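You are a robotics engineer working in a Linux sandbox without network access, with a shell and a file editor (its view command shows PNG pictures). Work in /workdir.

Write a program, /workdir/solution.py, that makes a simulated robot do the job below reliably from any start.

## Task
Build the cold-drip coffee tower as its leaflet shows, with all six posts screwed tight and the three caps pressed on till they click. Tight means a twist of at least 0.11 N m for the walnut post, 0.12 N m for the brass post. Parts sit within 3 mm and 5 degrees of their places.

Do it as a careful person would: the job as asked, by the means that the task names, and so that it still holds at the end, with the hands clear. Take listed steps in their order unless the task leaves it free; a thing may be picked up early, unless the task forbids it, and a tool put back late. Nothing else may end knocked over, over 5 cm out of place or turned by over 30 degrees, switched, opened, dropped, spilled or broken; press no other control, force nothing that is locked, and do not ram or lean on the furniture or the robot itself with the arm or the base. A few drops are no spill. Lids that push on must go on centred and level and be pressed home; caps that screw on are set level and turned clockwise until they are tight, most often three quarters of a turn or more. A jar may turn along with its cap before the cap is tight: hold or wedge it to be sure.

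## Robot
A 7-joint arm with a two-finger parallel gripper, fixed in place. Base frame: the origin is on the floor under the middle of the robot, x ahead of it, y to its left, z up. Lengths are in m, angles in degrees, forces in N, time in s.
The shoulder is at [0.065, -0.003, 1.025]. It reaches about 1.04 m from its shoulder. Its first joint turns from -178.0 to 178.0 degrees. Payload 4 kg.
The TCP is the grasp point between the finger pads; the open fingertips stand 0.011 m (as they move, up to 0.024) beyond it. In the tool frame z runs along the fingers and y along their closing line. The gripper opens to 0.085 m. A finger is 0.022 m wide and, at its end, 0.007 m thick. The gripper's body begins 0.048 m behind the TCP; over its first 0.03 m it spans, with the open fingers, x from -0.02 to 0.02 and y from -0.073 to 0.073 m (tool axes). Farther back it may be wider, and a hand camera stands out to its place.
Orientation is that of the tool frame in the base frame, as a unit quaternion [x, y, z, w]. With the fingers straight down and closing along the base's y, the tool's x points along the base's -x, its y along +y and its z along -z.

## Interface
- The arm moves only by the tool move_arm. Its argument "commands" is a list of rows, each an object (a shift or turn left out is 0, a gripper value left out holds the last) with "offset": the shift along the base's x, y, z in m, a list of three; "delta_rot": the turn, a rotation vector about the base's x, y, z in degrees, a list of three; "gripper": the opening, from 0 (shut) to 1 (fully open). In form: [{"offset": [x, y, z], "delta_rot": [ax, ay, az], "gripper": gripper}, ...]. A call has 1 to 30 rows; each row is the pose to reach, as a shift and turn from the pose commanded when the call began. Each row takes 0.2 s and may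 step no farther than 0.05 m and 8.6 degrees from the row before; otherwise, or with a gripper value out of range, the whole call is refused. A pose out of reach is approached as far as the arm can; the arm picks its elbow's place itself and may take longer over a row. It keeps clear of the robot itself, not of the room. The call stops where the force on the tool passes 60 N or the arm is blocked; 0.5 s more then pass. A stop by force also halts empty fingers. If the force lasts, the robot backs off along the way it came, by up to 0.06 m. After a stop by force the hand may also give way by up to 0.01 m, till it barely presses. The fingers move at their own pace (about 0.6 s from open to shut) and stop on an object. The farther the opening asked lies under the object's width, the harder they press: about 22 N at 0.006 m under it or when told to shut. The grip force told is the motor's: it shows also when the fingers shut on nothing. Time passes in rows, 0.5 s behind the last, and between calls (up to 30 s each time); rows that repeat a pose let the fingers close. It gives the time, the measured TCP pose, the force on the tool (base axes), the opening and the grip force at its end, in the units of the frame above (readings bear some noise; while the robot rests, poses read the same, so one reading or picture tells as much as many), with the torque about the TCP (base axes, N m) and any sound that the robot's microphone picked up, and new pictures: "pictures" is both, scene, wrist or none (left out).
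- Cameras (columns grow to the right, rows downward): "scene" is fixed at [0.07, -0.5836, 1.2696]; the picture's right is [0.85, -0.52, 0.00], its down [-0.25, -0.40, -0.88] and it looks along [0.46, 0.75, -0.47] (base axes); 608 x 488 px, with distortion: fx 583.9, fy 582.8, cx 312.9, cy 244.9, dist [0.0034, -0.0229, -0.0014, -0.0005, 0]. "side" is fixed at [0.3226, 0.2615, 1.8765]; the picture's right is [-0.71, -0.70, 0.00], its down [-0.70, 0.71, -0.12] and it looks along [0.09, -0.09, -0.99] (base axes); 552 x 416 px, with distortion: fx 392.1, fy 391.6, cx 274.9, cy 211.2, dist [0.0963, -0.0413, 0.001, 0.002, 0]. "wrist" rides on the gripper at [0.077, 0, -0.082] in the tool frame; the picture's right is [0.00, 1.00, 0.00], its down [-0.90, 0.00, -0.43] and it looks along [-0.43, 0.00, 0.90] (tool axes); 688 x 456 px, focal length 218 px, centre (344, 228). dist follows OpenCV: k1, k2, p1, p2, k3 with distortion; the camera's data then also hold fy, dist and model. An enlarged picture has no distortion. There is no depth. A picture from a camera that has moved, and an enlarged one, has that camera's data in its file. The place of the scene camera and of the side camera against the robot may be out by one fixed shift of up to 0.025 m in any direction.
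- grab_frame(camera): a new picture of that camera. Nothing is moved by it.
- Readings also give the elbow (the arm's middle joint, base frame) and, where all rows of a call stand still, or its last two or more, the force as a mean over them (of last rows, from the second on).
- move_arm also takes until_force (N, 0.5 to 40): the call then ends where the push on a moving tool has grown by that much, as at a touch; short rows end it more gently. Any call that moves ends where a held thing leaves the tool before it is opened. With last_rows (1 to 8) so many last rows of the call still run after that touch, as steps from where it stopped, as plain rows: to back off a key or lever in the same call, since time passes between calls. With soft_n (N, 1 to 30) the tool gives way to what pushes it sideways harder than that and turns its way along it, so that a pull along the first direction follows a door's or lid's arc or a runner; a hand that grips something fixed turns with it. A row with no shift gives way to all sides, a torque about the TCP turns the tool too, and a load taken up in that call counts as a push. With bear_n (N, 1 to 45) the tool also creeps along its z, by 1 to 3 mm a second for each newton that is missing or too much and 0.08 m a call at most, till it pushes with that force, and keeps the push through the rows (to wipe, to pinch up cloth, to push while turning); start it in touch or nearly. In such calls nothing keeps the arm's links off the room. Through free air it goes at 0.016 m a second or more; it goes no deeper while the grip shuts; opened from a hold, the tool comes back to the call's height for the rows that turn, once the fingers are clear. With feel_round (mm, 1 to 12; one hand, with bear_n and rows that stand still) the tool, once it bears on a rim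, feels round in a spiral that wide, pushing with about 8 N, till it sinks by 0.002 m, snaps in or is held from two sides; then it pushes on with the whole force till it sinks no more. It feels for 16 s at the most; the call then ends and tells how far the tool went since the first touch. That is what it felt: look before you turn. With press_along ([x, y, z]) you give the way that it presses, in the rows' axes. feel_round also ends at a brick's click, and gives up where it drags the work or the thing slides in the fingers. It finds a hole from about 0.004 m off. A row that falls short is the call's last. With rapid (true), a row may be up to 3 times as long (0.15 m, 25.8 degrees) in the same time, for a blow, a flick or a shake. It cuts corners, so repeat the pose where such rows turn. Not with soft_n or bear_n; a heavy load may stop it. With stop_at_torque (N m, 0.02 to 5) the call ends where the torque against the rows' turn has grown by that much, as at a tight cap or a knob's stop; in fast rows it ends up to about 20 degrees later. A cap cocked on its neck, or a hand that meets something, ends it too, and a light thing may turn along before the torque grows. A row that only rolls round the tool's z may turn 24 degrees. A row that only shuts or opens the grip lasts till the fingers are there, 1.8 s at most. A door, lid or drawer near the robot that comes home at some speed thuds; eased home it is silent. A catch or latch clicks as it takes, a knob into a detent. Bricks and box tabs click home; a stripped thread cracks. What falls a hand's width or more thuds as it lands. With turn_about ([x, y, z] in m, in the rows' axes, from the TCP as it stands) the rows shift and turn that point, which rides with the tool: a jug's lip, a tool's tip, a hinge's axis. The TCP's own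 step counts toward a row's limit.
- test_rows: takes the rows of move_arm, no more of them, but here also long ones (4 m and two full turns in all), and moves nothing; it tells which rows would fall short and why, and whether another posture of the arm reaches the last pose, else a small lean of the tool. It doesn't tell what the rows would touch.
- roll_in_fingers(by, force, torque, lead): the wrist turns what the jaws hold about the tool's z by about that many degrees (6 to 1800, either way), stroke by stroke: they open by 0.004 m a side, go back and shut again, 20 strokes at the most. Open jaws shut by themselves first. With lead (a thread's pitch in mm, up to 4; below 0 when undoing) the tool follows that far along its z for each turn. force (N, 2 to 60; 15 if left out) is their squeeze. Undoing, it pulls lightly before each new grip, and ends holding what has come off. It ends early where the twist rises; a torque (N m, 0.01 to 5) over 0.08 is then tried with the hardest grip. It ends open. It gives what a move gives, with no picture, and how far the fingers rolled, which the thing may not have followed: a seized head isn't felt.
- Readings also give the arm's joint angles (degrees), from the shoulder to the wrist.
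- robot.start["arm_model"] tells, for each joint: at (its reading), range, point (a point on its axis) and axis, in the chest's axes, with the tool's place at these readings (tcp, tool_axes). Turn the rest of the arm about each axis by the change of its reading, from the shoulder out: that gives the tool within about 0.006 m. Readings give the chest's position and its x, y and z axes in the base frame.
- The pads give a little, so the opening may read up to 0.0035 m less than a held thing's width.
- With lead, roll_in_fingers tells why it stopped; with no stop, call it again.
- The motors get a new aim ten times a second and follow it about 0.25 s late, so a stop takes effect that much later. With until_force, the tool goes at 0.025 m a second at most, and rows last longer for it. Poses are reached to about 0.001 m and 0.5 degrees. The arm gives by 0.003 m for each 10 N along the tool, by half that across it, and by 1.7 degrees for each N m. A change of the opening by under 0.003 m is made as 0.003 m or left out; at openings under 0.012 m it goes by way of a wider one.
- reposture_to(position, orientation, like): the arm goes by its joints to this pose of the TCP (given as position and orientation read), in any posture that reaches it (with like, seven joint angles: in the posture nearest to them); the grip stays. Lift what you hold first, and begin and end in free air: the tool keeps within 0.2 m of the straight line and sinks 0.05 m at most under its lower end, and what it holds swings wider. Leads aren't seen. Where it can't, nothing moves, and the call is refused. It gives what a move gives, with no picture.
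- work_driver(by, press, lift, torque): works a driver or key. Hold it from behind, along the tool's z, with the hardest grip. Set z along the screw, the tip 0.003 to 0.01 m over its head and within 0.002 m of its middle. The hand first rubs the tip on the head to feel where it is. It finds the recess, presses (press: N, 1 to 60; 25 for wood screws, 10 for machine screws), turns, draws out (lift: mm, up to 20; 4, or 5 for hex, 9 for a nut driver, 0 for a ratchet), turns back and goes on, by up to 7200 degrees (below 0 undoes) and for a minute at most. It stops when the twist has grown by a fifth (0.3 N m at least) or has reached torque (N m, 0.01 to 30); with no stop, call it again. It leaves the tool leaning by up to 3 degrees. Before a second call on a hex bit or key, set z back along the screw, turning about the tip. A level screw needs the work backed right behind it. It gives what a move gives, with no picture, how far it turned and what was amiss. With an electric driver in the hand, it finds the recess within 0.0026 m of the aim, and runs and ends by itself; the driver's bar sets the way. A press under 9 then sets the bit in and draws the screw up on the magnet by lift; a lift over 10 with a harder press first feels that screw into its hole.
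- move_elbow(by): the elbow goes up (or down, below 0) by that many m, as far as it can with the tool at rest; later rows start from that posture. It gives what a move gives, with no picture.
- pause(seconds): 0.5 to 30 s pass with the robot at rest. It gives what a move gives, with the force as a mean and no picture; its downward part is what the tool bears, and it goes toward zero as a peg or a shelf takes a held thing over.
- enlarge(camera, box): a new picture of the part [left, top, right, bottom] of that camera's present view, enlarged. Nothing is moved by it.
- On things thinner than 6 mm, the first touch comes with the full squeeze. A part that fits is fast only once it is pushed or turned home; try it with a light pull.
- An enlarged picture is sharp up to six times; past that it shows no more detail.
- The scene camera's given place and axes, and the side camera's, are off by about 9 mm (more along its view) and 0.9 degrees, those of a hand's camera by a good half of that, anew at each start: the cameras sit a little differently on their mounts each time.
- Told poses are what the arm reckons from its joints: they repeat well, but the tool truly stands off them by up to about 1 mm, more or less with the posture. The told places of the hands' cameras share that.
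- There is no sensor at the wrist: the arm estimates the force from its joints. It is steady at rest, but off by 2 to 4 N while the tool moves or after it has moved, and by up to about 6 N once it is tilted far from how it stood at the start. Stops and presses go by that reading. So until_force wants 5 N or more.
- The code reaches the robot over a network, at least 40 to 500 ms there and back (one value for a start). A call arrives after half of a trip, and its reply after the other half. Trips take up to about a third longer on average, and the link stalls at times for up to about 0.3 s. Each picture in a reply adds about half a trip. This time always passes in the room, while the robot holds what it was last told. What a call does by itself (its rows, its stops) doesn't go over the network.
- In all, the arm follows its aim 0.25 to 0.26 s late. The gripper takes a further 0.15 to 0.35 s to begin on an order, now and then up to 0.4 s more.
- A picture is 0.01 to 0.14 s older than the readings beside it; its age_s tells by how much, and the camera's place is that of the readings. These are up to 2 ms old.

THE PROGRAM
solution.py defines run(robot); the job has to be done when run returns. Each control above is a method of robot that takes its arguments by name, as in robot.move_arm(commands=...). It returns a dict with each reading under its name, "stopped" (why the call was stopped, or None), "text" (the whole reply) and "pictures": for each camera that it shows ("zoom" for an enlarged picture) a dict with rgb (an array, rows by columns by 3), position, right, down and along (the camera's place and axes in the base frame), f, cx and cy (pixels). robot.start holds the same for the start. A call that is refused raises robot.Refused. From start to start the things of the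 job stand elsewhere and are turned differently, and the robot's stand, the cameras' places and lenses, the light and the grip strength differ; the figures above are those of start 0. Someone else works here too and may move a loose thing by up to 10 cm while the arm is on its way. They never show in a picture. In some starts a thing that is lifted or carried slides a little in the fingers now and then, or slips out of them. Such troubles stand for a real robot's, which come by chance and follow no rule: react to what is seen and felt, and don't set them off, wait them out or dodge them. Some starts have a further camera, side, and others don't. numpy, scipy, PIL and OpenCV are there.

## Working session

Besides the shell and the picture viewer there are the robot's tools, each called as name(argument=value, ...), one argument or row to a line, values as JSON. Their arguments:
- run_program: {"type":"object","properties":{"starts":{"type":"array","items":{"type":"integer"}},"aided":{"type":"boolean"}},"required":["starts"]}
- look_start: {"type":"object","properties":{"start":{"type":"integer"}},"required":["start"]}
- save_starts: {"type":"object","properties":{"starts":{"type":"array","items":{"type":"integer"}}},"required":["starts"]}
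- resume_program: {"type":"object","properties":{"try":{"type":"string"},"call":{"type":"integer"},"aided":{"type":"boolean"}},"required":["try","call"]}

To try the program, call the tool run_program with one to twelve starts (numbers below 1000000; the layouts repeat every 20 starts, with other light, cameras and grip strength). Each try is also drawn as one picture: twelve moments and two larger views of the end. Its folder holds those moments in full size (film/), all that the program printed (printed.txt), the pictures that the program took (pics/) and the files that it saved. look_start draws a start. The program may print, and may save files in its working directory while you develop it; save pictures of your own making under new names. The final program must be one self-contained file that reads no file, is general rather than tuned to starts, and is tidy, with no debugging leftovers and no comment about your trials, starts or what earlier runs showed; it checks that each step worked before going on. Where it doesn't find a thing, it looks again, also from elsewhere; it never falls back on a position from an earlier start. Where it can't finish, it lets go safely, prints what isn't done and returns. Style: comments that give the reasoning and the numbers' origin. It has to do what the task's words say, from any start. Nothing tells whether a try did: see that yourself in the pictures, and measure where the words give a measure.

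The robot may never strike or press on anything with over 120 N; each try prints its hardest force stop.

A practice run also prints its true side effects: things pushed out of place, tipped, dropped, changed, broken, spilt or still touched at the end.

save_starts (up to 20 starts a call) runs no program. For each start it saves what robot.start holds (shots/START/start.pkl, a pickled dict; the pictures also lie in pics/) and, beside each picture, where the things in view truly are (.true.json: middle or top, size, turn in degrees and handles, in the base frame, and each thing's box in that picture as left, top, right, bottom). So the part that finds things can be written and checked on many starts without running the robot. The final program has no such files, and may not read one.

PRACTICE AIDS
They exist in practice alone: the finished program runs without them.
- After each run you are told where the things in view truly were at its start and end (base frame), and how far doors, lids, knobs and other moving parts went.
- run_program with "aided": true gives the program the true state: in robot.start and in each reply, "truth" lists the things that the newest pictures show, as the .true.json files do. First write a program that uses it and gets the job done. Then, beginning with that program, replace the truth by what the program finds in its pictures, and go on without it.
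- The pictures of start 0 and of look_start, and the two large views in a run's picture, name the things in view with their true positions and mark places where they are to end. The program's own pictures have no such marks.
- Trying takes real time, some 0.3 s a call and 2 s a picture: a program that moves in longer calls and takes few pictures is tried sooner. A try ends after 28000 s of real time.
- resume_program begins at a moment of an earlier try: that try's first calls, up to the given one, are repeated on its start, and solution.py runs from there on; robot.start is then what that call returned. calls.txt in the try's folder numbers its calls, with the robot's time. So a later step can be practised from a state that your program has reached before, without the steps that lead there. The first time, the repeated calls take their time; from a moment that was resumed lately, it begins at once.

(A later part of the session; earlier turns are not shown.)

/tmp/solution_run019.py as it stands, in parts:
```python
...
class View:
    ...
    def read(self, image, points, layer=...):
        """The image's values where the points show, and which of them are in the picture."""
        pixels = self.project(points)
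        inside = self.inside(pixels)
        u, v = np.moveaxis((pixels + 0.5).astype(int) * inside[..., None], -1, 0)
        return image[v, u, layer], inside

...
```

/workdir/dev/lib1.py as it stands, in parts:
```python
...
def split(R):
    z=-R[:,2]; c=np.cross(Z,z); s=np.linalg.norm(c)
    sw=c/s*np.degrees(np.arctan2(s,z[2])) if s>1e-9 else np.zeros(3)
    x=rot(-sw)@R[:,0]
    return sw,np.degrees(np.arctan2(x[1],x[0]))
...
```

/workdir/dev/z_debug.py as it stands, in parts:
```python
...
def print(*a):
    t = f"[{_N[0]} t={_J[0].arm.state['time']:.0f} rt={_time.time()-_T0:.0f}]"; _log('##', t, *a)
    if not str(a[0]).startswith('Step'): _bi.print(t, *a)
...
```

View /workdir/pics/a.png

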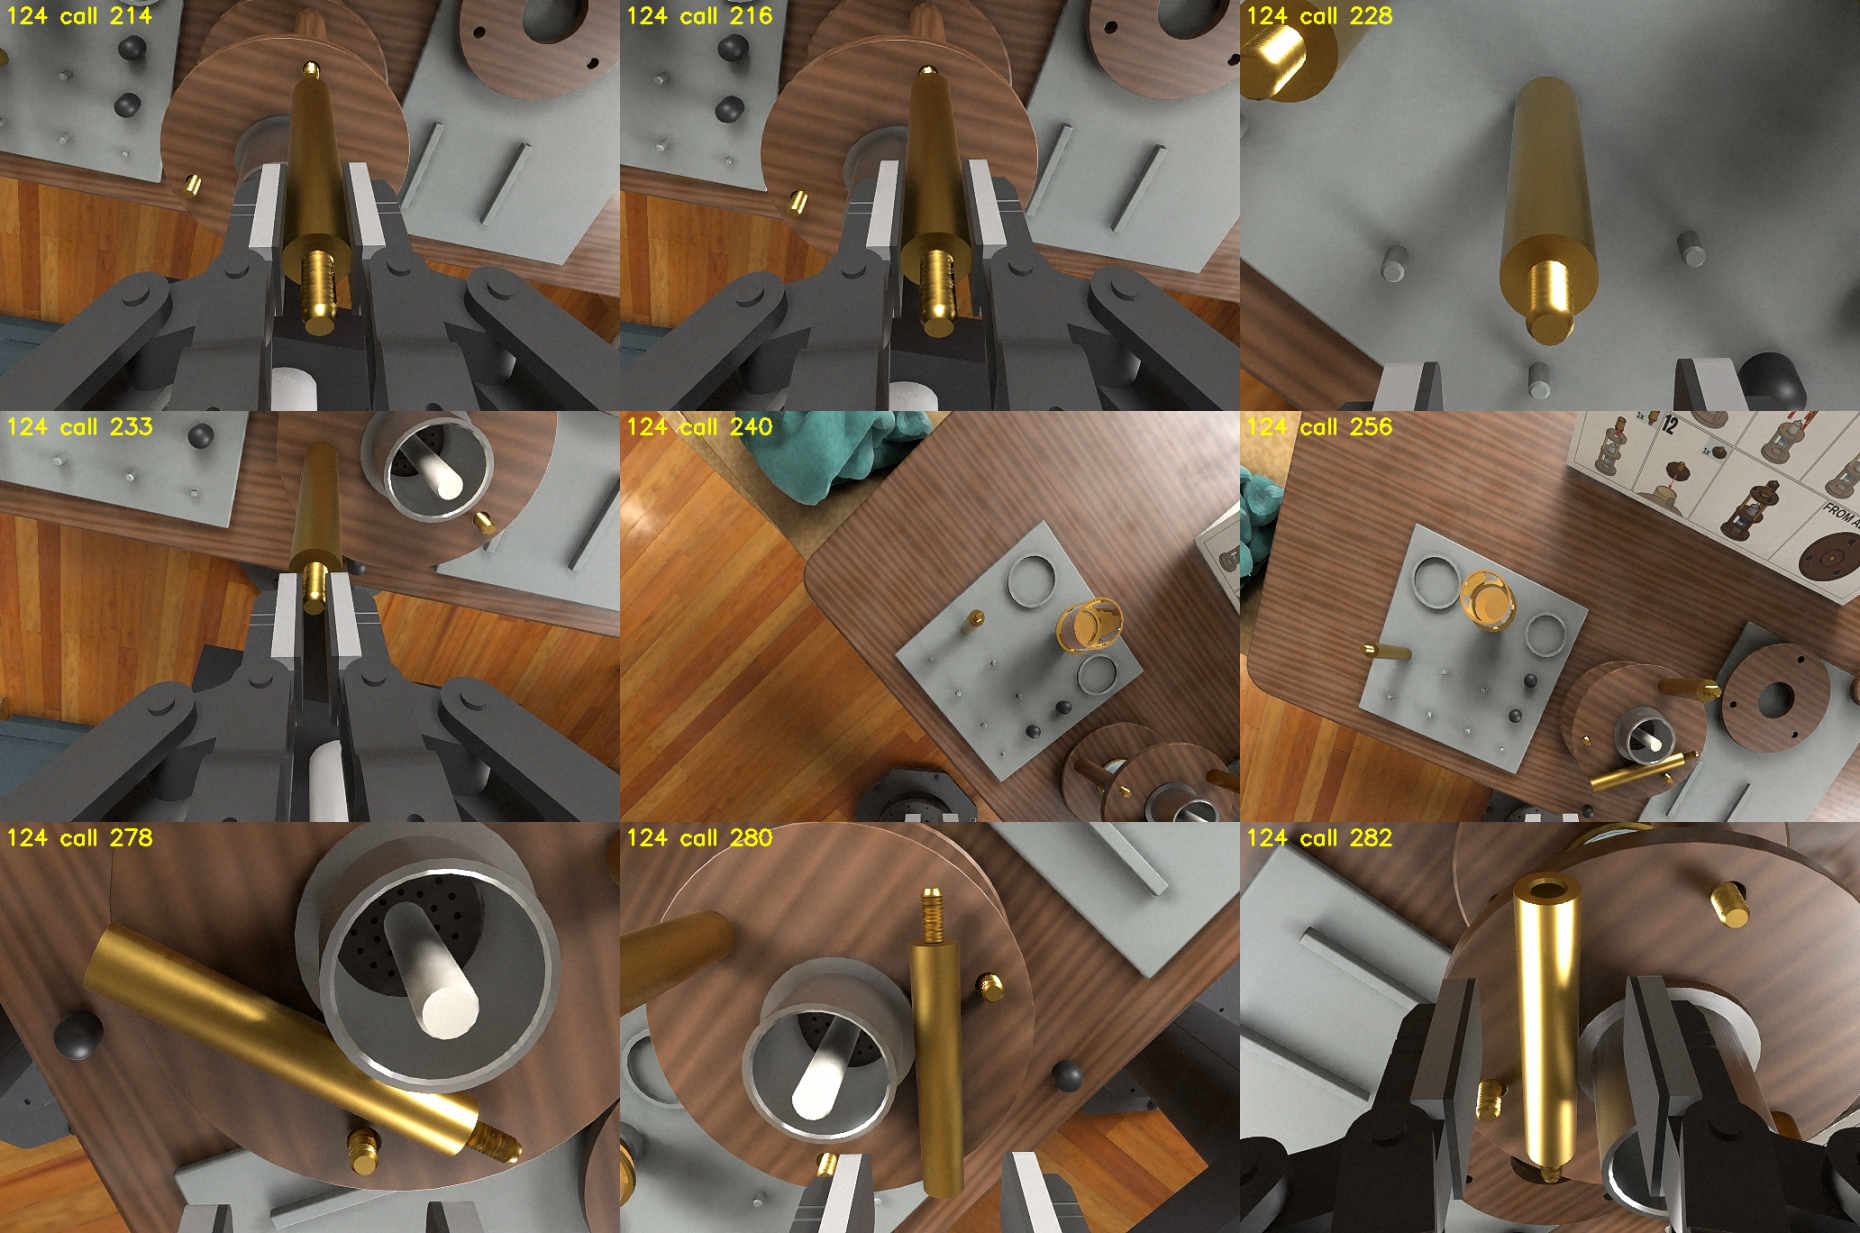

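```bash
cd /workdir/dev; export OMP_NUM_THREADS=1 OPENBLAS_NUM_THREADS=1; sed -n 1,40p ld.py; cat > t44.py <<'EOF'
from ld import *
import json
np.set_printoptions(precision=1,suppress=True)
d='/workdir/runs/020_start124'
ns=[int(l.split()[0]) for l in open(d+'/calls.txt') if 'enlarge' in l]; fs=sorted(glob.glob(d+'/pics/*_zoom.png'))
print(len(ns),len(fs)); F=dict(zip(ns,fs))
print(open(F[233][:-3]+'json').read()[:900]); print(open(d+'/pics/000_wrist.json').read()[:700])
EOF
python t44.py
```

```text
import sys,pickle,glob,time,os
import numpy as np
np.set_printoptions(suppress=True,linewidth=170,precision=2)
for f in sorted(glob.glob('/workdir/src/[a-y]_*.py')): exec(compile(open(f).read(),f,'exec'))
NAMES={'tower base':BASE,'ring shelf':SHELF,'blue-banded beaker':BEAKER,'beaker lid':LID,'steel filter cup':CUP,'drip screen':SCREEN,'amber water jar':JAR,'jar lid':JAR_LID,'walnut post':WALNUT_POST,'brass post':BRASS_POST,'post cap':CAP}
def truth_things(T):
    out=[]
    for t in T:
        s=NAMES[t['name']]; th=Thing(s,t['centre'][:2]+[t['foot_top_z'][0]]); th.ttilt=t['tilt']; th.centre=np.array(t['centre']); out.append(th)
    return out
def load(d):
    L=pickle.load(open(d+'/log.pkl','rb'))
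    if os.path.exists(d+'/truth.pkl'): T=pickle.load(open(d+'/truth.pkl','rb'))
    else:
        import json; T=json.load(open(f"/workdir/shots/{int(d.split('start')[-1])%20}/pics/000_scene.true.json"))['things']
    return L,truth_things(T)
def draw(v,things,others=None,scale=1,crop=None):
    im=cv2.resize(v.rgb[...,::-1].copy(),None,fx=scale,fy=scale,interpolation=cv2.INTER_CUBIC)
    for t in things:
        P,_=v.outline(t,list(things if others is None else others),6*v.pixel_size(t.middle)/scale)
        for u in v.project(P): cv2.circle(im,(int((u[0]+.5)*scale*16-8),int((u[1]+.5)*scale*16-8)),12,(0,255,0),-1,cv2.LINE_AA,4)
    return im
def sheet(ims,out='/workdir/pics/a.png',cols=4,w=480):
    ims=[cv2.resize(i,(w,int(w*0.663)),interpolation=cv2.INTER_AREA) for i in ims]
    while len(ims)%cols: ims.append(ims[0]*0)
    cv2.imwrite(out,np.vstack([np.hstack(ims[i:i+cols]) for i in range(0,len(ims),cols)]))
def lab(im,t):
    im=np.ascontiguousarray(im); cv2.putText(im,t,(5,25),0,0.8,(0,255,255),2); return im
def setup(d,cal=True):
    L,T=load(d); cam=Camera()
    if cal: cam.shift,cam.twist=pickle.load(open('/workdir/dev/cams.pkl','rb'))[d]
    VS=[View(l['pic'],cam) for l in L if l['tag']=='survey']
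    G=np.stack(np.meshgrid(np.arange(.4,.8,.01),np.arange(-.2,.6,.01),[.75]),-1).reshape(-1,3)
    c=np.concatenate([a[b] for a,b in (v.read(v.smooth,G) for v in VS)]); cam.gain=WOOD_COLOUR/np.median(c[(c[:,0]>1.2*c[:,2])],0)
    return L,T,cam,VS
def grid(step,zs,x=(.32,.9),y=(-.36,.76)): return np.stack(np.meshgrid(np.arange(*x,step),np.arange(*y,step),zs),-1).reshape(-1,3)
SH={s.name:s for s in NAMES.values()}
def found(d): return [Thing(SH[n],f,a) for n,f,a in pickle.load(open(d+'/found.pkl','rb'))]
def crop(v,t,K,r=40,sc=4):
    u=(v.project(t.middle)*sc).astype(int); im=np.pad(draw(v,[t],K,sc),((r*sc*3,)*2,(r*sc*3,)*2,(0,0))); u=u+r*sc*3
168 168
{"position": [0.5665, 0.1711, 1.1124], "right": [0.2466, -0.9692, -0.002], "down": [-0.8783, -0.2243, 0.4222], "along": [-0.4096, -0.1023, -0.9065], "f": 460.3, "cx": 346.1, "cy": 124.6, "age_s": 0.041}
{"position": [0.3776, 0.0744, 1.1216], "right": [0.0001, 1.0, 0.0013], "down": [0.9021, -0.0006, 0.4314], "along": [0.4314, 0.0011, -0.9021], "f": 218.1, "cx": 344.0, "cy": 228.0, "age_s": 0.046}
```

```bash
cd /workdir && cmp solution.py /tmp/solution_run019.py && echo same && wc -l solution.py && ls && ls dev | head -80
```

```text
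same
1906 solution.py
__pycache__
dev
pics
runs
shots
solution.py
src
start0
__pycache__
cal1.py
cal2.py
cams.pkl
corr0.npy
ed.py
ends.py
ins.py
kin.py
ld.py
lg.py
lib0.py
lib1.py
lib2.py
mech007.py
mk.sh
mock.py
mock0.py
mont.py
prof1.py
pv.py
sh.py
t1.py
t10.py
t11.py
t12.py
t13.py
t14.py
t15.py
t16.py
t17.py
t18.py
t19.py
t2.py
t20.py
t21.py
t22.py
t23.py
t24.py
t25.py
t26.py
t27.py
t28.py
t29.py
t3.py
t30.py
t31.py
t32.py
t33.py
t34.py
t35.py
t36.py
t37.py
t38.py
t39.py
t4.py
t40.py
t41.py
t42.py
t43.py
t44.py
t5.py
t6.py
t7.py
t8.py
t9.py
vis0.py
vw.py
z_bias.py
z_debug.py
z_drop.py
```

```bash
cd /workdir && cat src/f_job.py
```

```text
# ---------------------------------------------------------------------------- the job

# The leaflet's steps: the part, what takes it, and in mm the height of its foot over that one's,
# how deep it goes in, and how high it rides before it is screwed or pressed home.
LEAFLET = [(BEAKER, BASE, 22, 4, 0), (LID, BEAKER, 63, 7, 0), *[(WALNUT_POST, BASE, 22, 12, 4)] * 3,
           (SHELF, BASE, 130, 22.5, 0), (CUP, SHELF, -16, 26, 0), (SCREEN, CUP, 5, 65, 0),
           *[(BRASS_POST, BASE, 140, 12.5, 4)] * 3, (SHELF, BASE, 245, 18, 0),
           *[(CAP, BASE, 255, 8, 1.5)] * 3, (JAR, SHELF, -30, 40, 0), (JAR_LID, JAR, 88, 7, 0)]
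# The plainest are looked for first, so that they are not taken for others.
SEARCH_ORDER = [SHELF, JAR, BEAKER, LID, CUP, SCREEN, JAR_LID, BRASS_POST, WALNUT_POST, CAP]
# Distance and heading from the shoulder, and lean, of views that together cover the table in
# reach at least twice.  They take the picture's upper part, which the fingers leave free.
OVERVIEW = [(0.47, 50, 10), (0.6, 55, 15), (0.6, 36, 15), (0.6, 18, 26), (0.6, 8, 15),
            (0.6, -12, 15), (0.47, -25, 10), (0.47, 0, 10), (0.47, 25, 10)]
OVERVIEW_BOX = (156, 10, 532, 259)
SEEN, SURE = 0.22, 0.42     # matches: a true part's is mostly over the second, a false one's under the first
PITCH, TWIST = 1.25, 0.15   # the posts' M8 thread in mm, and N m: a quarter over the task's twist
# Radius in mm and headings of the touches round a seat.  Their spacing is within the parts' play of
# 1.2 mm or more, and they begin along the camera's line of sight, where a picture tells least.
RINGS = [(0, []), (1.2, [180, 0, 120, 300, 240, 60]), (2.1, [150, 330, 210, 30, 90, 270])]
ATTEMPTS = 6


class Job:
    def __init__(self, robot):
        self.arm, self.camera, self.room = Arm(robot), Camera(), Room()
        self.held = self.origin = self.lost_at = None       # the part in the tool's frame, and where it lay
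        self.views, self.first_views, self.rounds = [], [], 0
        self.refuted = []           # things that a closer look did not bear out
        self.done = 0

    # ------------------------------------------------------------------------ moving

    def travel(self, pose, opening=None):
        arm = self.arm
        widest = max(arm.opening, opening or 0)
        arm.raise_elbow()
        arm.glide(self.room.route(arm.aim, pose, widest, self.held, arm.posture(arm.aim)), opening)
        if self.held and arm.opening < GRIPS[self.held.shape].width - 10 * MM:
            raise Dropped("the fingers are empty")

    def lookout(self, distance=0.47, heading=25, lean=10):
        return Pose.pointing(SHOULDER * FLAT + distance * level(heading) + UP * (self.room.table + 0.45),
                             heading, lean).within_reach()

    # ------------------------------------------------------------------------ looking

    def overview(self):
        """Pictures of the whole table.  They are always taken from the same places, so that what
        has changed since the first ones stands out."""
        self.arm.glide(column(self.arm.aim, self.lookout().tcp[2]))
        self.arm.reposture(self.lookout(*OVERVIEW[0]))
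        views = []
        for place in OVERVIEW:
            self.travel(self.lookout(*place))
            views.append(self.arm.picture(OVERVIEW_BOX, self.camera))
        for view, first in zip(views, self.first_views):
            view.before = first
        self.views, self.first_views = views, self.first_views or list(views)

    def look_around(self, centre):
        """Further, slanting pictures, which see behind and under things; each time from other sides."""
        self.rounds += 1
        outward, points = heading_of(centre - SHOULDER) + wrap(17 * self.rounds, 45), self.room.obstacles()
        for heading in outward + np.array([85, 40, 0, -40, -85]):
            tcp = centre * FLAT - 0.2 * level(heading) + UP * (self.room.table + 0.3)
            pose = Pose.pointing(tcp, heading, 28).within_reach()
            if pose.reachable() and self.room.column_gaps([pose], FULL_OPENING, points).min() > CLEAR:
                self.travel(pose)
                self.views.append(self.arm.picture(OVERVIEW_BOX, self.camera))

    def close_up(self, *things, margin=8 * MM):
        points = np.concatenate([thing.skin() for thing in things])
        shifts = margin * np.r_[np.eye(3), -np.eye(3)]
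        return self.arm.close_up(np.concatenate([points + shift for shift in shifts]), self.camera)

    def calibrate(self):
        """Find the camera's place on its mount, and the table's height, from a shelf's sharp circles."""
        self.camera, self.first_views = Camera(), []
        self.overview()
        spots = self.room.spots()
        spots = spots[spots[:, 2] == spots[:, 2].max()]
        colours = np.concatenate([values[inside] for values, inside in
                                  (view.read(view.smooth, spots[::17]) for view in self.views)])
        red, green, blue = colours.T
        self.camera.gain = WOOD_COLOUR / np.median(colours[(red > 1.2 * blue) & (green < 1.6 * blue)], 0)
        # Till then the views do not agree, so each is searched by itself.
        models = [Thing(SHELF, np.zeros(3))]
        shelves = [shelf for view in self.views
                   for score, shelf in search([view], models, 2, spots, []) if score > SURE]
        if not shelves:
            raise Trouble("no shelf is to be seen")
        shelf, views = min(shelves, key=lambda shelf: norm(shelf.foot - SHOULDER)), []
        shelf.move(0, swing(shelf.axis, UP))        # it lies level, whatever one view made of it
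        outward = heading_of(shelf.foot - SHOULDER)
        # Turns of the hand tell the camera's shift, and its travel tells the camera's turn.
        for spin, lean, back, side in ((75, 30, 0.06, 0), (0, 8, 0.03, 0.07),
                                       (-75, 30, 0.06, 0), (0, -12, 0, -0.07)):
            heading = outward + spin
            tcp = shelf.foot + 0.15 * UP - back * level(heading) + side * level(heading + 90)
            self.travel(Pose.pointing(tcp, heading, lean).within_reach())
            views.append(self.close_up(shelf, margin=15 * MM))
        fit(views, {shelf: freedom(10, 0, 5)}, start=12, calibrate=True)
        fit(views + self.views, {shelf: freedom(3, 0, 3)}, start=1.5, calibrate=True)
        if min(edge_match(some, shelf) for some in (views, self.views)) < 0.55:     # a true fit has 0.7
            raise Trouble("the camera could not be calibrated")
        self.room.table = shelf.foot[2] - TRAY - RAILS

    def rest(self, views, thing):
        """Where a fit comes near a way of lying flat, that is how the thing lies."""
        tilt = min(thing.shape.tilts, key=lambda tilt: abs(tilt - thing.tilt))
        spot = self.room.supports(thing)[0]
        if abs(tilt - thing.tilt) > 4 or abs(spot[2] - thing.bottom) > 3 * MM:
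            return False
        thing.move(0, swing(thing.axis, Thing.resting(thing.shape, spot, tilt, heading_of(thing.axis)).axis))
        thing.move(UP * (spot[2] - thing.bottom), np.zeros(3))
        fit(views, {thing: freedom((2, 2, 0), 0, 2)}, self.room.things(), start=2)
        return True

    def find_tower(self):
        """Find the base at first, and later the tower, if it has been moved, by its topmost board."""
        def placed(shift, yaw):
            trial = Tower([part.shifted() for part in parts])
            trial.move(shift, UP * yaw)
            fit(self.views, {trial: freedom((3, 3, 0), 0, 2)}, room.loose, start=4)
            return edge_match(self.views, trial, room.loose), trial

        room = self.room
        parts = room.tower.parts or [Thing(BASE, UP * room.table)]
        rated = [placed(0, 0) if room.tower.parts else (0, None)]
        if rated[0][0] < SURE:
            top, spots = [part for part in parts if part.shape.trio][-1], room.spots()
            spots = spots[spots[:, 2] == room.table] * FLAT
            for _, board in search(self.views, [top.shifted(-top.foot * FLAT)], 1, spots, []):
                rated += [placed((board.middle - top.middle) * FLAT, yaw) for yaw in range(-60, 60, 6)]
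        score, tower = max(rated, key=lambda pair: pair[0])
        if score < SEEN:
            raise Trouble("the base is not to be seen")
        room.tower = tower

    def find(self, shape, least):
        """Look for the missing parts of a shape: upright first, then fallen over, and at last, when
        one has to make do with the `least` match, leaning anyhow."""
        def stages():
            yield resting_poses(shape, np.zeros(3), [0]), room.spots()
            yield resting_poses(shape, np.zeros(3), shape.tilts[1:]), room.spots()
            if least < SURE and self.views[0].before:
                yield any_poses(shape), room.changes(self.views, shape)

        room, count, found = self.room, self.missing(shape), []
        for models, spots in stages():
            for score, thing in search(self.views, models, count + 1, spots, room.things()):
                doubts = sum(other.shape is shape and norm(other.middle - thing.middle) < shape.size / 4
                             for other in self.refuted)
                found.append((score * 0.7 ** doubts, thing))
            best = distinct(found, count, room.things())
            if sum(score > SURE for score, _ in best) == count:
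                break
        room.loose += [thing for score, thing in best if score > least]

    def missing(self, shape):
        known = sum(thing.shape is shape for thing in self.room.things())
        return max(0, sum(step[0] is shape for step in LEAFLET) - known)

    def survey(self):
        """Bring all that is known of the table up to date, from the latest overview."""
        room = self.room
        room.find_edges(self.first_views)
        room.board = max(room.board, find_board(self.views, room.table), key=len)
        self.find_tower()
        room.loose = [thing for thing in room.loose if settle(self.views, thing, room.things()) > SURE]
        for shape in filter(self.missing, SEARCH_ORDER):
            self.find(shape, SURE)
        if any(map(self.missing, SEARCH_ORDER)):
            self.look_around(room.tower.middle if self.lost_at is None or self.rounds % 2 else self.lost_at)
            for shape in filter(self.missing, SEARCH_ORDER):
                self.find(shape, SEEN)

    def confirm(self, views, thing):
        if match(views, thing, self.room.things()) < SEEN:
            self.room.loose.remove(thing)
            self.refuted.append(thing)
            raise Trouble(f"the {thing.shape.name} is not where it was seen")

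    def inspect(self, thing):
        """Tell how a thing lies from two close views, trying all the ways in which it could."""
        def rate(trial):
            # The arm's told pose errs by a mm either way, so each view may shift the trial a little.
            copies = {view: trial.shifted() for view in views}
            for view, copy in copies.items():
                fit([view], {copy: freedom((1, 1, 0), 0, 2)}, others, start=2.5)
            trial.foot = np.mean([copy.foot for copy in copies.values()], 0)
            discord = max(norm(copy.foot - trial.foot) for copy in copies.values()) / (2.5 * MM)
            # A cup's closed end has a plainer outline that also matches its open end, so it counts
            # too how many edges a trial explains beyond the quarter that it would hit by chance.
            edges = sum((edge_hits([view], copy, others) - 0.25).sum() for view, copy in copies.items())
            return (np.mean([match([view], copy, others) for view, copy in copies.items()]) * max(1, edges)
                    * np.exp(-discord ** 2) * (trial.bottom > room.table - 4 * MM))

        room, shape, views = self.room, thing.shape, []
        others = [other for other in room.things() if other is not thing]
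        for pose in room.viewpoints(thing, self.arm.lens):
            self.travel(pose, GRIPS[shape].opening)
            views.append(self.close_up(thing, margin=12 * MM))
        if views:
            # A cap is too small for the overview to tell even roughly how it lies.
            flat = [pose for spot in room.supports(thing)[:2]
                    for pose in resting_poses(shape, spot, shape.tilts)
                    if shape is CAP or abs(pose.axis @ thing.axis) > 0.9]
            leaning = [trial.shifted() for trial in [thing, thing] + flat]
            leaning[1].move(0, 180 * thing.axes[:, 0])      # end for end
            for trial in flat:
                fit(views, {trial: freedom((2, 2, 0), 0, 15)}, others, start=2.5)
            for trial in leaning:
                settle(views, trial, others)
            # Lying flat is much the likelier, and a freer fit gains a little by its freedom alone.
            best = max(flat + leaning, key=lambda trial: rate(trial) * (1.25 if trial in flat else 1))
            thing.foot, thing.axes = best.foot, best.axes
            self.rest(views, thing)
        self.confirm(views, thing)

    # ------------------------------------------------------------------------ handling

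    def pick(self, thing, held):
        arm, room, grip = self.arm, self.room, GRIPS[thing.shape]
        self.travel(backed(Pose.putting(held, thing), held).within_reach(), grip.opening)
        views = [self.close_up(thing)]
        window = min(4, thing.shape.size / MM / 11)         # or a tray's edge might draw a small part away
        fit(views, {thing: freedom((3, 3, 0.3), 0.3, 2)}, room.things(), start=window)
        self.confirm(views, thing)
        pose = Pose.putting(held, thing)
        back = backed(pose, held).within_reach()
        # A fingertip that meets a tray's edge just short of its aim still has enough of the part.
        blocked = (arm.touch([step.within_reach() for step in straight(back, pose, 5 * MM)], 8)
                   and norm(arm.pose.tcp - pose.tcp) > 6 * MM)
        if not blocked:
            arm.grip(grip.width - 12 * MM)
        # The pads give by up to 3.5 mm, and by twice that where only their tips bear.
        if blocked or not -9.5 * MM < arm.opening - grip.width < 2.5 * MM:
            room.misses.append(pose)
            arm.grip(grip.opening)
            arm.glide([back])
            raise Trouble(f"the fingers did not get hold of the {thing.shape.name}")
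        way = [arm.aim] + [pose.shifted(shift) for shift in room.way_out(thing)]
        room.loose.remove(thing)
        self.held, self.origin = arm.pose.holding(thing), thing
        self.held.foot[1] = held.foot[1]            # the closing fingers centre it
        arm.glide([step for start, end in zip(way, way[1:]) for step in straight(start, end, 5 * MM)])

    def sight_tower(self, views, seat, part):
        """Measure where the tower, and with it the seat, stands in a picture that also shows the part."""
        room, tower = self.room, self.room.tower
        fit(views, {tower: freedom((2, 2, 0.3), 0, 1)}, [part] + room.loose, start=3)
        if edge_match(views, tower, [part] + room.loose) < SEEN:
            raise Trouble("the tower is not where it was seen")
        if seat.on.shape is not BASE:               # it has some play in its own seat
            fit(views, {seat.on: freedom((0.5, 0.5, 0))}, [part] + room.things(), start=1)

    def sight(self, seat):
        """Measure in one picture how the part sits in the fingers and where its seat is, so that
        the camera's errors cancel.  The part may have slid down by as much as the pads allow."""
        pose, others = self.arm.pose, self.room.things()
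        part, rated = pose.carrying(self.held), []
        views = [self.close_up(part, seat.goal, seat.goal.shifted(-0.02 * UP), margin=12 * MM)]
        axes = turn(UP * heading_of(pose.axes[:, 1]))       # along the closing line, across it, up
        for slide, window in [(0, 1.2)] + [(slide * MM, 3.5) for slide in range(0, 25, 3)]:
            trial = part.shifted(-UP * slide)
            give = freedom((1, window / 3.5, 1.5 if slide else 0.4), (1, 0.7), 1, axes)
            fit(views, {trial: give}, others, start=window)
            # A squashed part looks smaller, as if it had gone off along the line of sight.  But a
            # slide goes straight down, and no slide is likelier than any.
            doubt = ((trial.middle - part.middle) @ axes[:, 1] / (6 * MM)) ** 2 + 0.1 * bool(slide)
            rated.append((edge_match(views, trial, others) - doubt, trial))
        part = max(rated, key=lambda pair: pair[0])[1]
        self.held = pose.holding(part)
        if not seat.on_table:
            self.sight_tower(views, seat, part)

    def set_down(self, seat, home):
        """Let the held part down from just over its seat to the pose `home`; tells whether it went in."""
        arm, depth = self.arm, seat.entry - seat.rest

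        def shortfall():
            return arm.pose.carrying(self.held).middle[2] - seat.goal.middle[2] - seat.rest

        # A part that has missed stands on the rim, the whole depth too high.
        allowed = np.clip(0.55 * depth, 2.3 * MM, 5 * MM)
        above = home.shifted(UP * (seat.entry + 5 * MM))
        # The press of 10 N seats the lids; short rows keep it from overshooting.
        way = straight(above, home.shifted(UP * (seat.rest - 25 * MM)), 2 * MM)
        touched = arm.touch([pose.within_reach() for pose in way], 10)
        if seat.on_table:
            return True
        if touched and allowed < shortfall() < depth - 6 * MM:      # well in, but it sticks
            arm.follow([arm.aim] * 2, bear_n=10, feel_round=2, press_along=[0, 0, -1])
        if touched and shortfall() < allowed:
            return True
        arm.glide(column(arm.aim, above.tcp[2]))
        return False

    def lower(self, seat, roll):
        """Carry the held part over its seat and put it in.  Where sight alone misses, rings of
        touches find the seat; sliding about on its rim would drag the light tower along."""
        arm = self.arm

        def over(height):
            return Pose.putting(self.held, seat.goal.rolled(roll).shifted(UP * height))

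        self.travel(over(seat.entry + HOVER).within_reach())
        for radius, headings in RINGS:
            self.sight(seat)
            arm.glide([over(seat.entry + 5 * MM).within_reach()] * 2)
            self.sight(seat)
            ring = radius * MM * level(heading_of(arm.pose.axes[:, 0]) + np.array(headings))
            if any(self.set_down(seat, over(0).shifted(aside)) for aside in [0, *ring]):
                return
            arm.glide(column(arm.aim, over(seat.entry + HOVER).tcp[2]))
        raise Trouble(f"the {seat.shape.name} does not go into its place")

    def release(self):
        arm, held = self.arm, self.held
        part = arm.pose.carrying(held)
        self.room.loose.append(part)
        self.held = None
        arm.grip(GRIPS[part.shape].opening)
        arm.glide([pose.within_reach() for pose in straight(arm.aim, backed(arm.aim, held), 0.02)])
        return part

    def transfer(self, thing, plan):
        roll, held, seat, final_roll = plan
        thing.axes = thing.rolled(roll).axes
        self.pick(thing, held)
        try:
            self.lower(seat, final_roll)
        except Dropped:
            self.room.loose.append(seat.goal)       # it may have dropped in; the survey will tell
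            raise
        return self.release()

    def table_seats(self, shape, tilt):
        """Seats on bare spots.  A part laid across the arm's line can be stood up from there."""
        spots = self.room.bare_spots(self.views, shape.size / 2 if tilt % 180 else shape.radius + 8 * MM)
        return [Seat(shape, Thing.resting(shape, spot, tilt, heading_of(spot - SHOULDER) + side))
                for spot in spots for side in ((110, -110) if tilt else (0,))]

    def set_aside(self):
        """Put down what the fingers hold, as nearly upright as the grip allows, or else where it lay."""
        shape, points = self.held.shape, self.room.obstacles()
        seats = ((seat, *self.room.placing(self.held, seat, points))
                 for tilt in shape.tilts for seat in self.table_seats(shape, tilt))
        self.lower(*next(((seat, roll) for seat, cost, roll in seats if cost < np.inf),
                         (Seat(shape, self.origin, entry=12 * MM), 0)))
        self.release()

    def shift_aside(self, thing):
        """Stand a loose thing on the bare table, or lay it there so that it can be stood up next.
        The result is the thing in its new place, or None if the hand cannot get at it."""
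        for tilt in (0, min(thing.shape.tilts, key=lambda tilt: abs(tilt - 90))):
            plan = self.room.plan(thing, self.table_seats(thing.shape, tilt))
            if plan:
                return self.transfer(thing, plan)
        return None

    def make_way(self):
        """Close behind the finished tower the hand could not get at a part, so it is moved early."""
        middle = self.room.tower.middle
        for thing in list(self.room.loose):
            away = (thing.middle - middle) * FLAT
            if norm(away) < 0.135 and away @ unit((middle - SHOULDER) * FLAT) > 0.09:
                self.inspect(thing)
                self.shift_aside(thing)

    def bring(self, seat, closely):
        """Bring a part to its seat, after turning it or clearing its neighbour away if need be."""
        room, shape = self.room, seat.shape
        parts = [thing for thing in room.loose if thing.shape is shape]
        if not parts:
            raise Trouble(f"no {shape.name} is to be seen")
        # One that has fallen comes first, before the tower grows round it; then the nearest, which
        # is the least hemmed in.  One that has resisted comes last.
        thing = min(parts, key=lambda part: norm(part.middle - SHOULDER)
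                    - 1.5 * (part.tilt > 20 or part.bottom > room.table + 0.02)
                    + sum(norm(miss.tcp - part.middle) < shape.size for miss in room.misses))
        for _ in range(5):
            if closely or 180 in shape.tilts or not self.rest(self.views, thing) or thing.tilt > 1:
                self.inspect(thing)
            plan = thing.tilt < 20 and room.plan(thing, [seat])
            if plan:
                return self.transfer(thing, plan)
            moved, closely = self.shift_aside(thing), True
            near = [other for other in room.loose if 0 < norm(other.middle - thing.middle) < 0.2]
            if moved:
                thing = moved
            elif not any(map(self.shift_aside, sorted(near, key=lambda other: -other.shape.height))):
                break
        raise Trouble(f"the hand cannot get at the {shape.name}")

    def accept(self, part, seat):
        """Check by sight that a part sits in its seat; from then on it belongs to the tower."""
        room, others = self.room, [other for other in self.room.things() if other is not part]
        views = [self.close_up(part, seat.goal.shifted(-0.02 * UP))]
        self.sight_tower(views, seat, part)
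        goal = seat.goal
        trials = [part.shifted(), goal.shifted(UP * seat.rest)]     # as it was let go, and as it should be
        for trial in trials:
            fit(views, {trial: freedom((0.8, 0.8, 1.2), 1, 2)}, others, start=2.5)
        best = max(trials, key=lambda trial: match(views, trial, others))
        part.foot, part.axes = best.foot, best.axes
        if match(views, part, room.things()) < SEEN or not seat.holds(part):
            raise Trouble(f"the {part.shape.name} does not sit in its place")
        part.foot, part.axes = goal.foot, goal.axes
        room.loose.remove(part)
        room.tower.parts.append(part)
        if not seat.rest:                           # all but posts and caps have some play
            fit(views, {part: freedom((0.8, 0.8, 0), 0, 1)}, room.things(), start=1.5)

    def screw(self, post):
        arm, grip = self.arm, GRIPS[post.shape]
        pose = Pose.pointing(post.foot + UP * (grip.low + 4 * MM + fingertip(grip.width)),
                             heading_of(post.foot - SHOULDER))
        back = backed(pose, pose.holding(post)).within_reach()
        self.travel(back, grip.opening)
        if arm.touch([step.within_reach() for step in straight(back, pose, 5 * MM)], 8):
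            raise Trouble("something is in the way over the post")
        for _ in range(5):              # the thread takes three turns, and a call makes two and a half
            stopped = arm.call("roll_in_fingers", by=1800, lead=PITCH, torque=TWIST)
            if stopped and "strokes slip" not in stopped:
                break
        arm.grip(grip.opening)
        arm.glide(column(arm.aim, back.tcp[2]))
        if not stopped or "torque asked" not in stopped:
            raise Trouble(f"the {post.shape.name} did not come tight: {stopped}")

    def press(self, cap):
        """Press a cap home with the shut fingertips; it clicks at about 18 N."""
        arm, top = self.arm, cap.foot + UP * CAP.height
        above = Pose.pointing(top + UP * (HOVER + fingertip(0)), heading_of(top - SHOULDER)).within_reach()
        pose = Pose(top - fingertip(0) * above.way, above.axes)
        self.travel(pose.shifted(8 * MM * UP), 0)
        for force in (24, 34):                      # the arm gives by nearly 1 mm for each newton
            pressed = arm.touch(straight(arm.aim, pose.shifted(-force * MM * UP), 1.2 * MM), force)
            arm.glide([pose.shifted(8 * MM * UP)])
            if arm.snaps >= sum(part.shape is CAP for part in self.room.tower.parts):
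                return
        # No push fit withstands more than 30 N, so after that a cap is home even if it went unheard.
        if not pressed:
            raise Trouble("the cap did not click")

    # ------------------------------------------------------------------------ the whole

    def seat(self, number):
        """The seat of the leaflet's step.  The far stud comes first, so nothing is carried over a post."""
        shape, taker, height, entry, rest = LEAFLET[number]
        on = [part for part in self.room.tower.parts[:number + 1] if part.shape is taker][-1]
        offset = UP * height * MM
        if rest:
            taken = [part.foot for part in self.room.tower.parts[:number + 1] if part.shape is shape]
            free = [stud for stud in offset + POST_CIRCLE * level(np.arange(3) * 120)
                    if all(norm(on.world(stud) - foot) > 0.03 for foot in taken)]
            offset = max(free, key=lambda stud: norm(on.world(stud) - SHOULDER))
        return Seat(shape, on, offset, entry * MM, rest * MM)

    def step(self, number, closely):
        room, seat = self.room, self.seat(number)
        if seat.shape is LID:
            self.make_way()
        seated = [thing for thing in room.loose if seat.holds(thing)]
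        if seated:
            self.inspect(seated[0])
        part = seated[0] if seated else self.bring(seat, closely)
        self.accept(part, seat)
        if seat.shape is CAP:
            self.press(part)
        elif seat.rest:
            self.screw(part)

    def recover(self):
        """Empty the hand and look at everything afresh, the part of the unfinished step too."""
        parts = self.room.tower.parts
        self.room.loose += parts[self.done + 1:]
        del parts[self.done + 1:]
        if self.held:
            self.set_aside()
        self.overview()
        self.survey()

    def note(self, trouble):
        print(f"  {trouble}")
        if isinstance(trouble, Dropped):
            self.held, self.lost_at = None, self.arm.pose.tcp

    def persist(self, action, afresh):
        """Try an action, which is told whether it has failed before, till it works."""
        for attempt in range(ATTEMPTS):
            try:
                if attempt:
                    afresh()
                return action(attempt > 0)
            except (Trouble, ValueError) as trouble:        # the latter, if a picture gives nothing to go by
                self.note(trouble)
        raise Trouble(f"{ATTEMPTS} attempts have failed")

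    def build(self):
        self.persist(lambda _: (self.calibrate(), self.survey()), lambda: None)
        for number, (shape, *_) in enumerate(LEAFLET):
            self.persist(functools.partial(self.step, number), self.recover)
            self.done += 1
            print(f"Step {self.done} of {len(LEAFLET)} is done: {shape.name}.")

    def finish(self):
        """Leave the hand empty and well clear."""
        def let_down():
            self.arm.touch(straight(self.arm.aim, self.arm.aim.shifted(-0.5 * UP), 5 * MM), 8)
            self.release()

        for action in (lambda: self.held and self.set_aside(), lambda: self.held and let_down(),
                       lambda: self.arm.glide(column(self.arm.aim, self.lookout().tcp[2])),
                       lambda: self.travel(self.lookout())):
            try:
                action()
            except Trouble as trouble:
                self.note(trouble)


def run(robot):
    job = Job(robot)
    try:
        job.build()
        print("The tower is built.")
    except Trouble as trouble:
        print(f"Giving up, as {trouble}.  Not done:", ", ".join(step[0].name for step in LEAFLET[job.done:]))
    job.finish()
```

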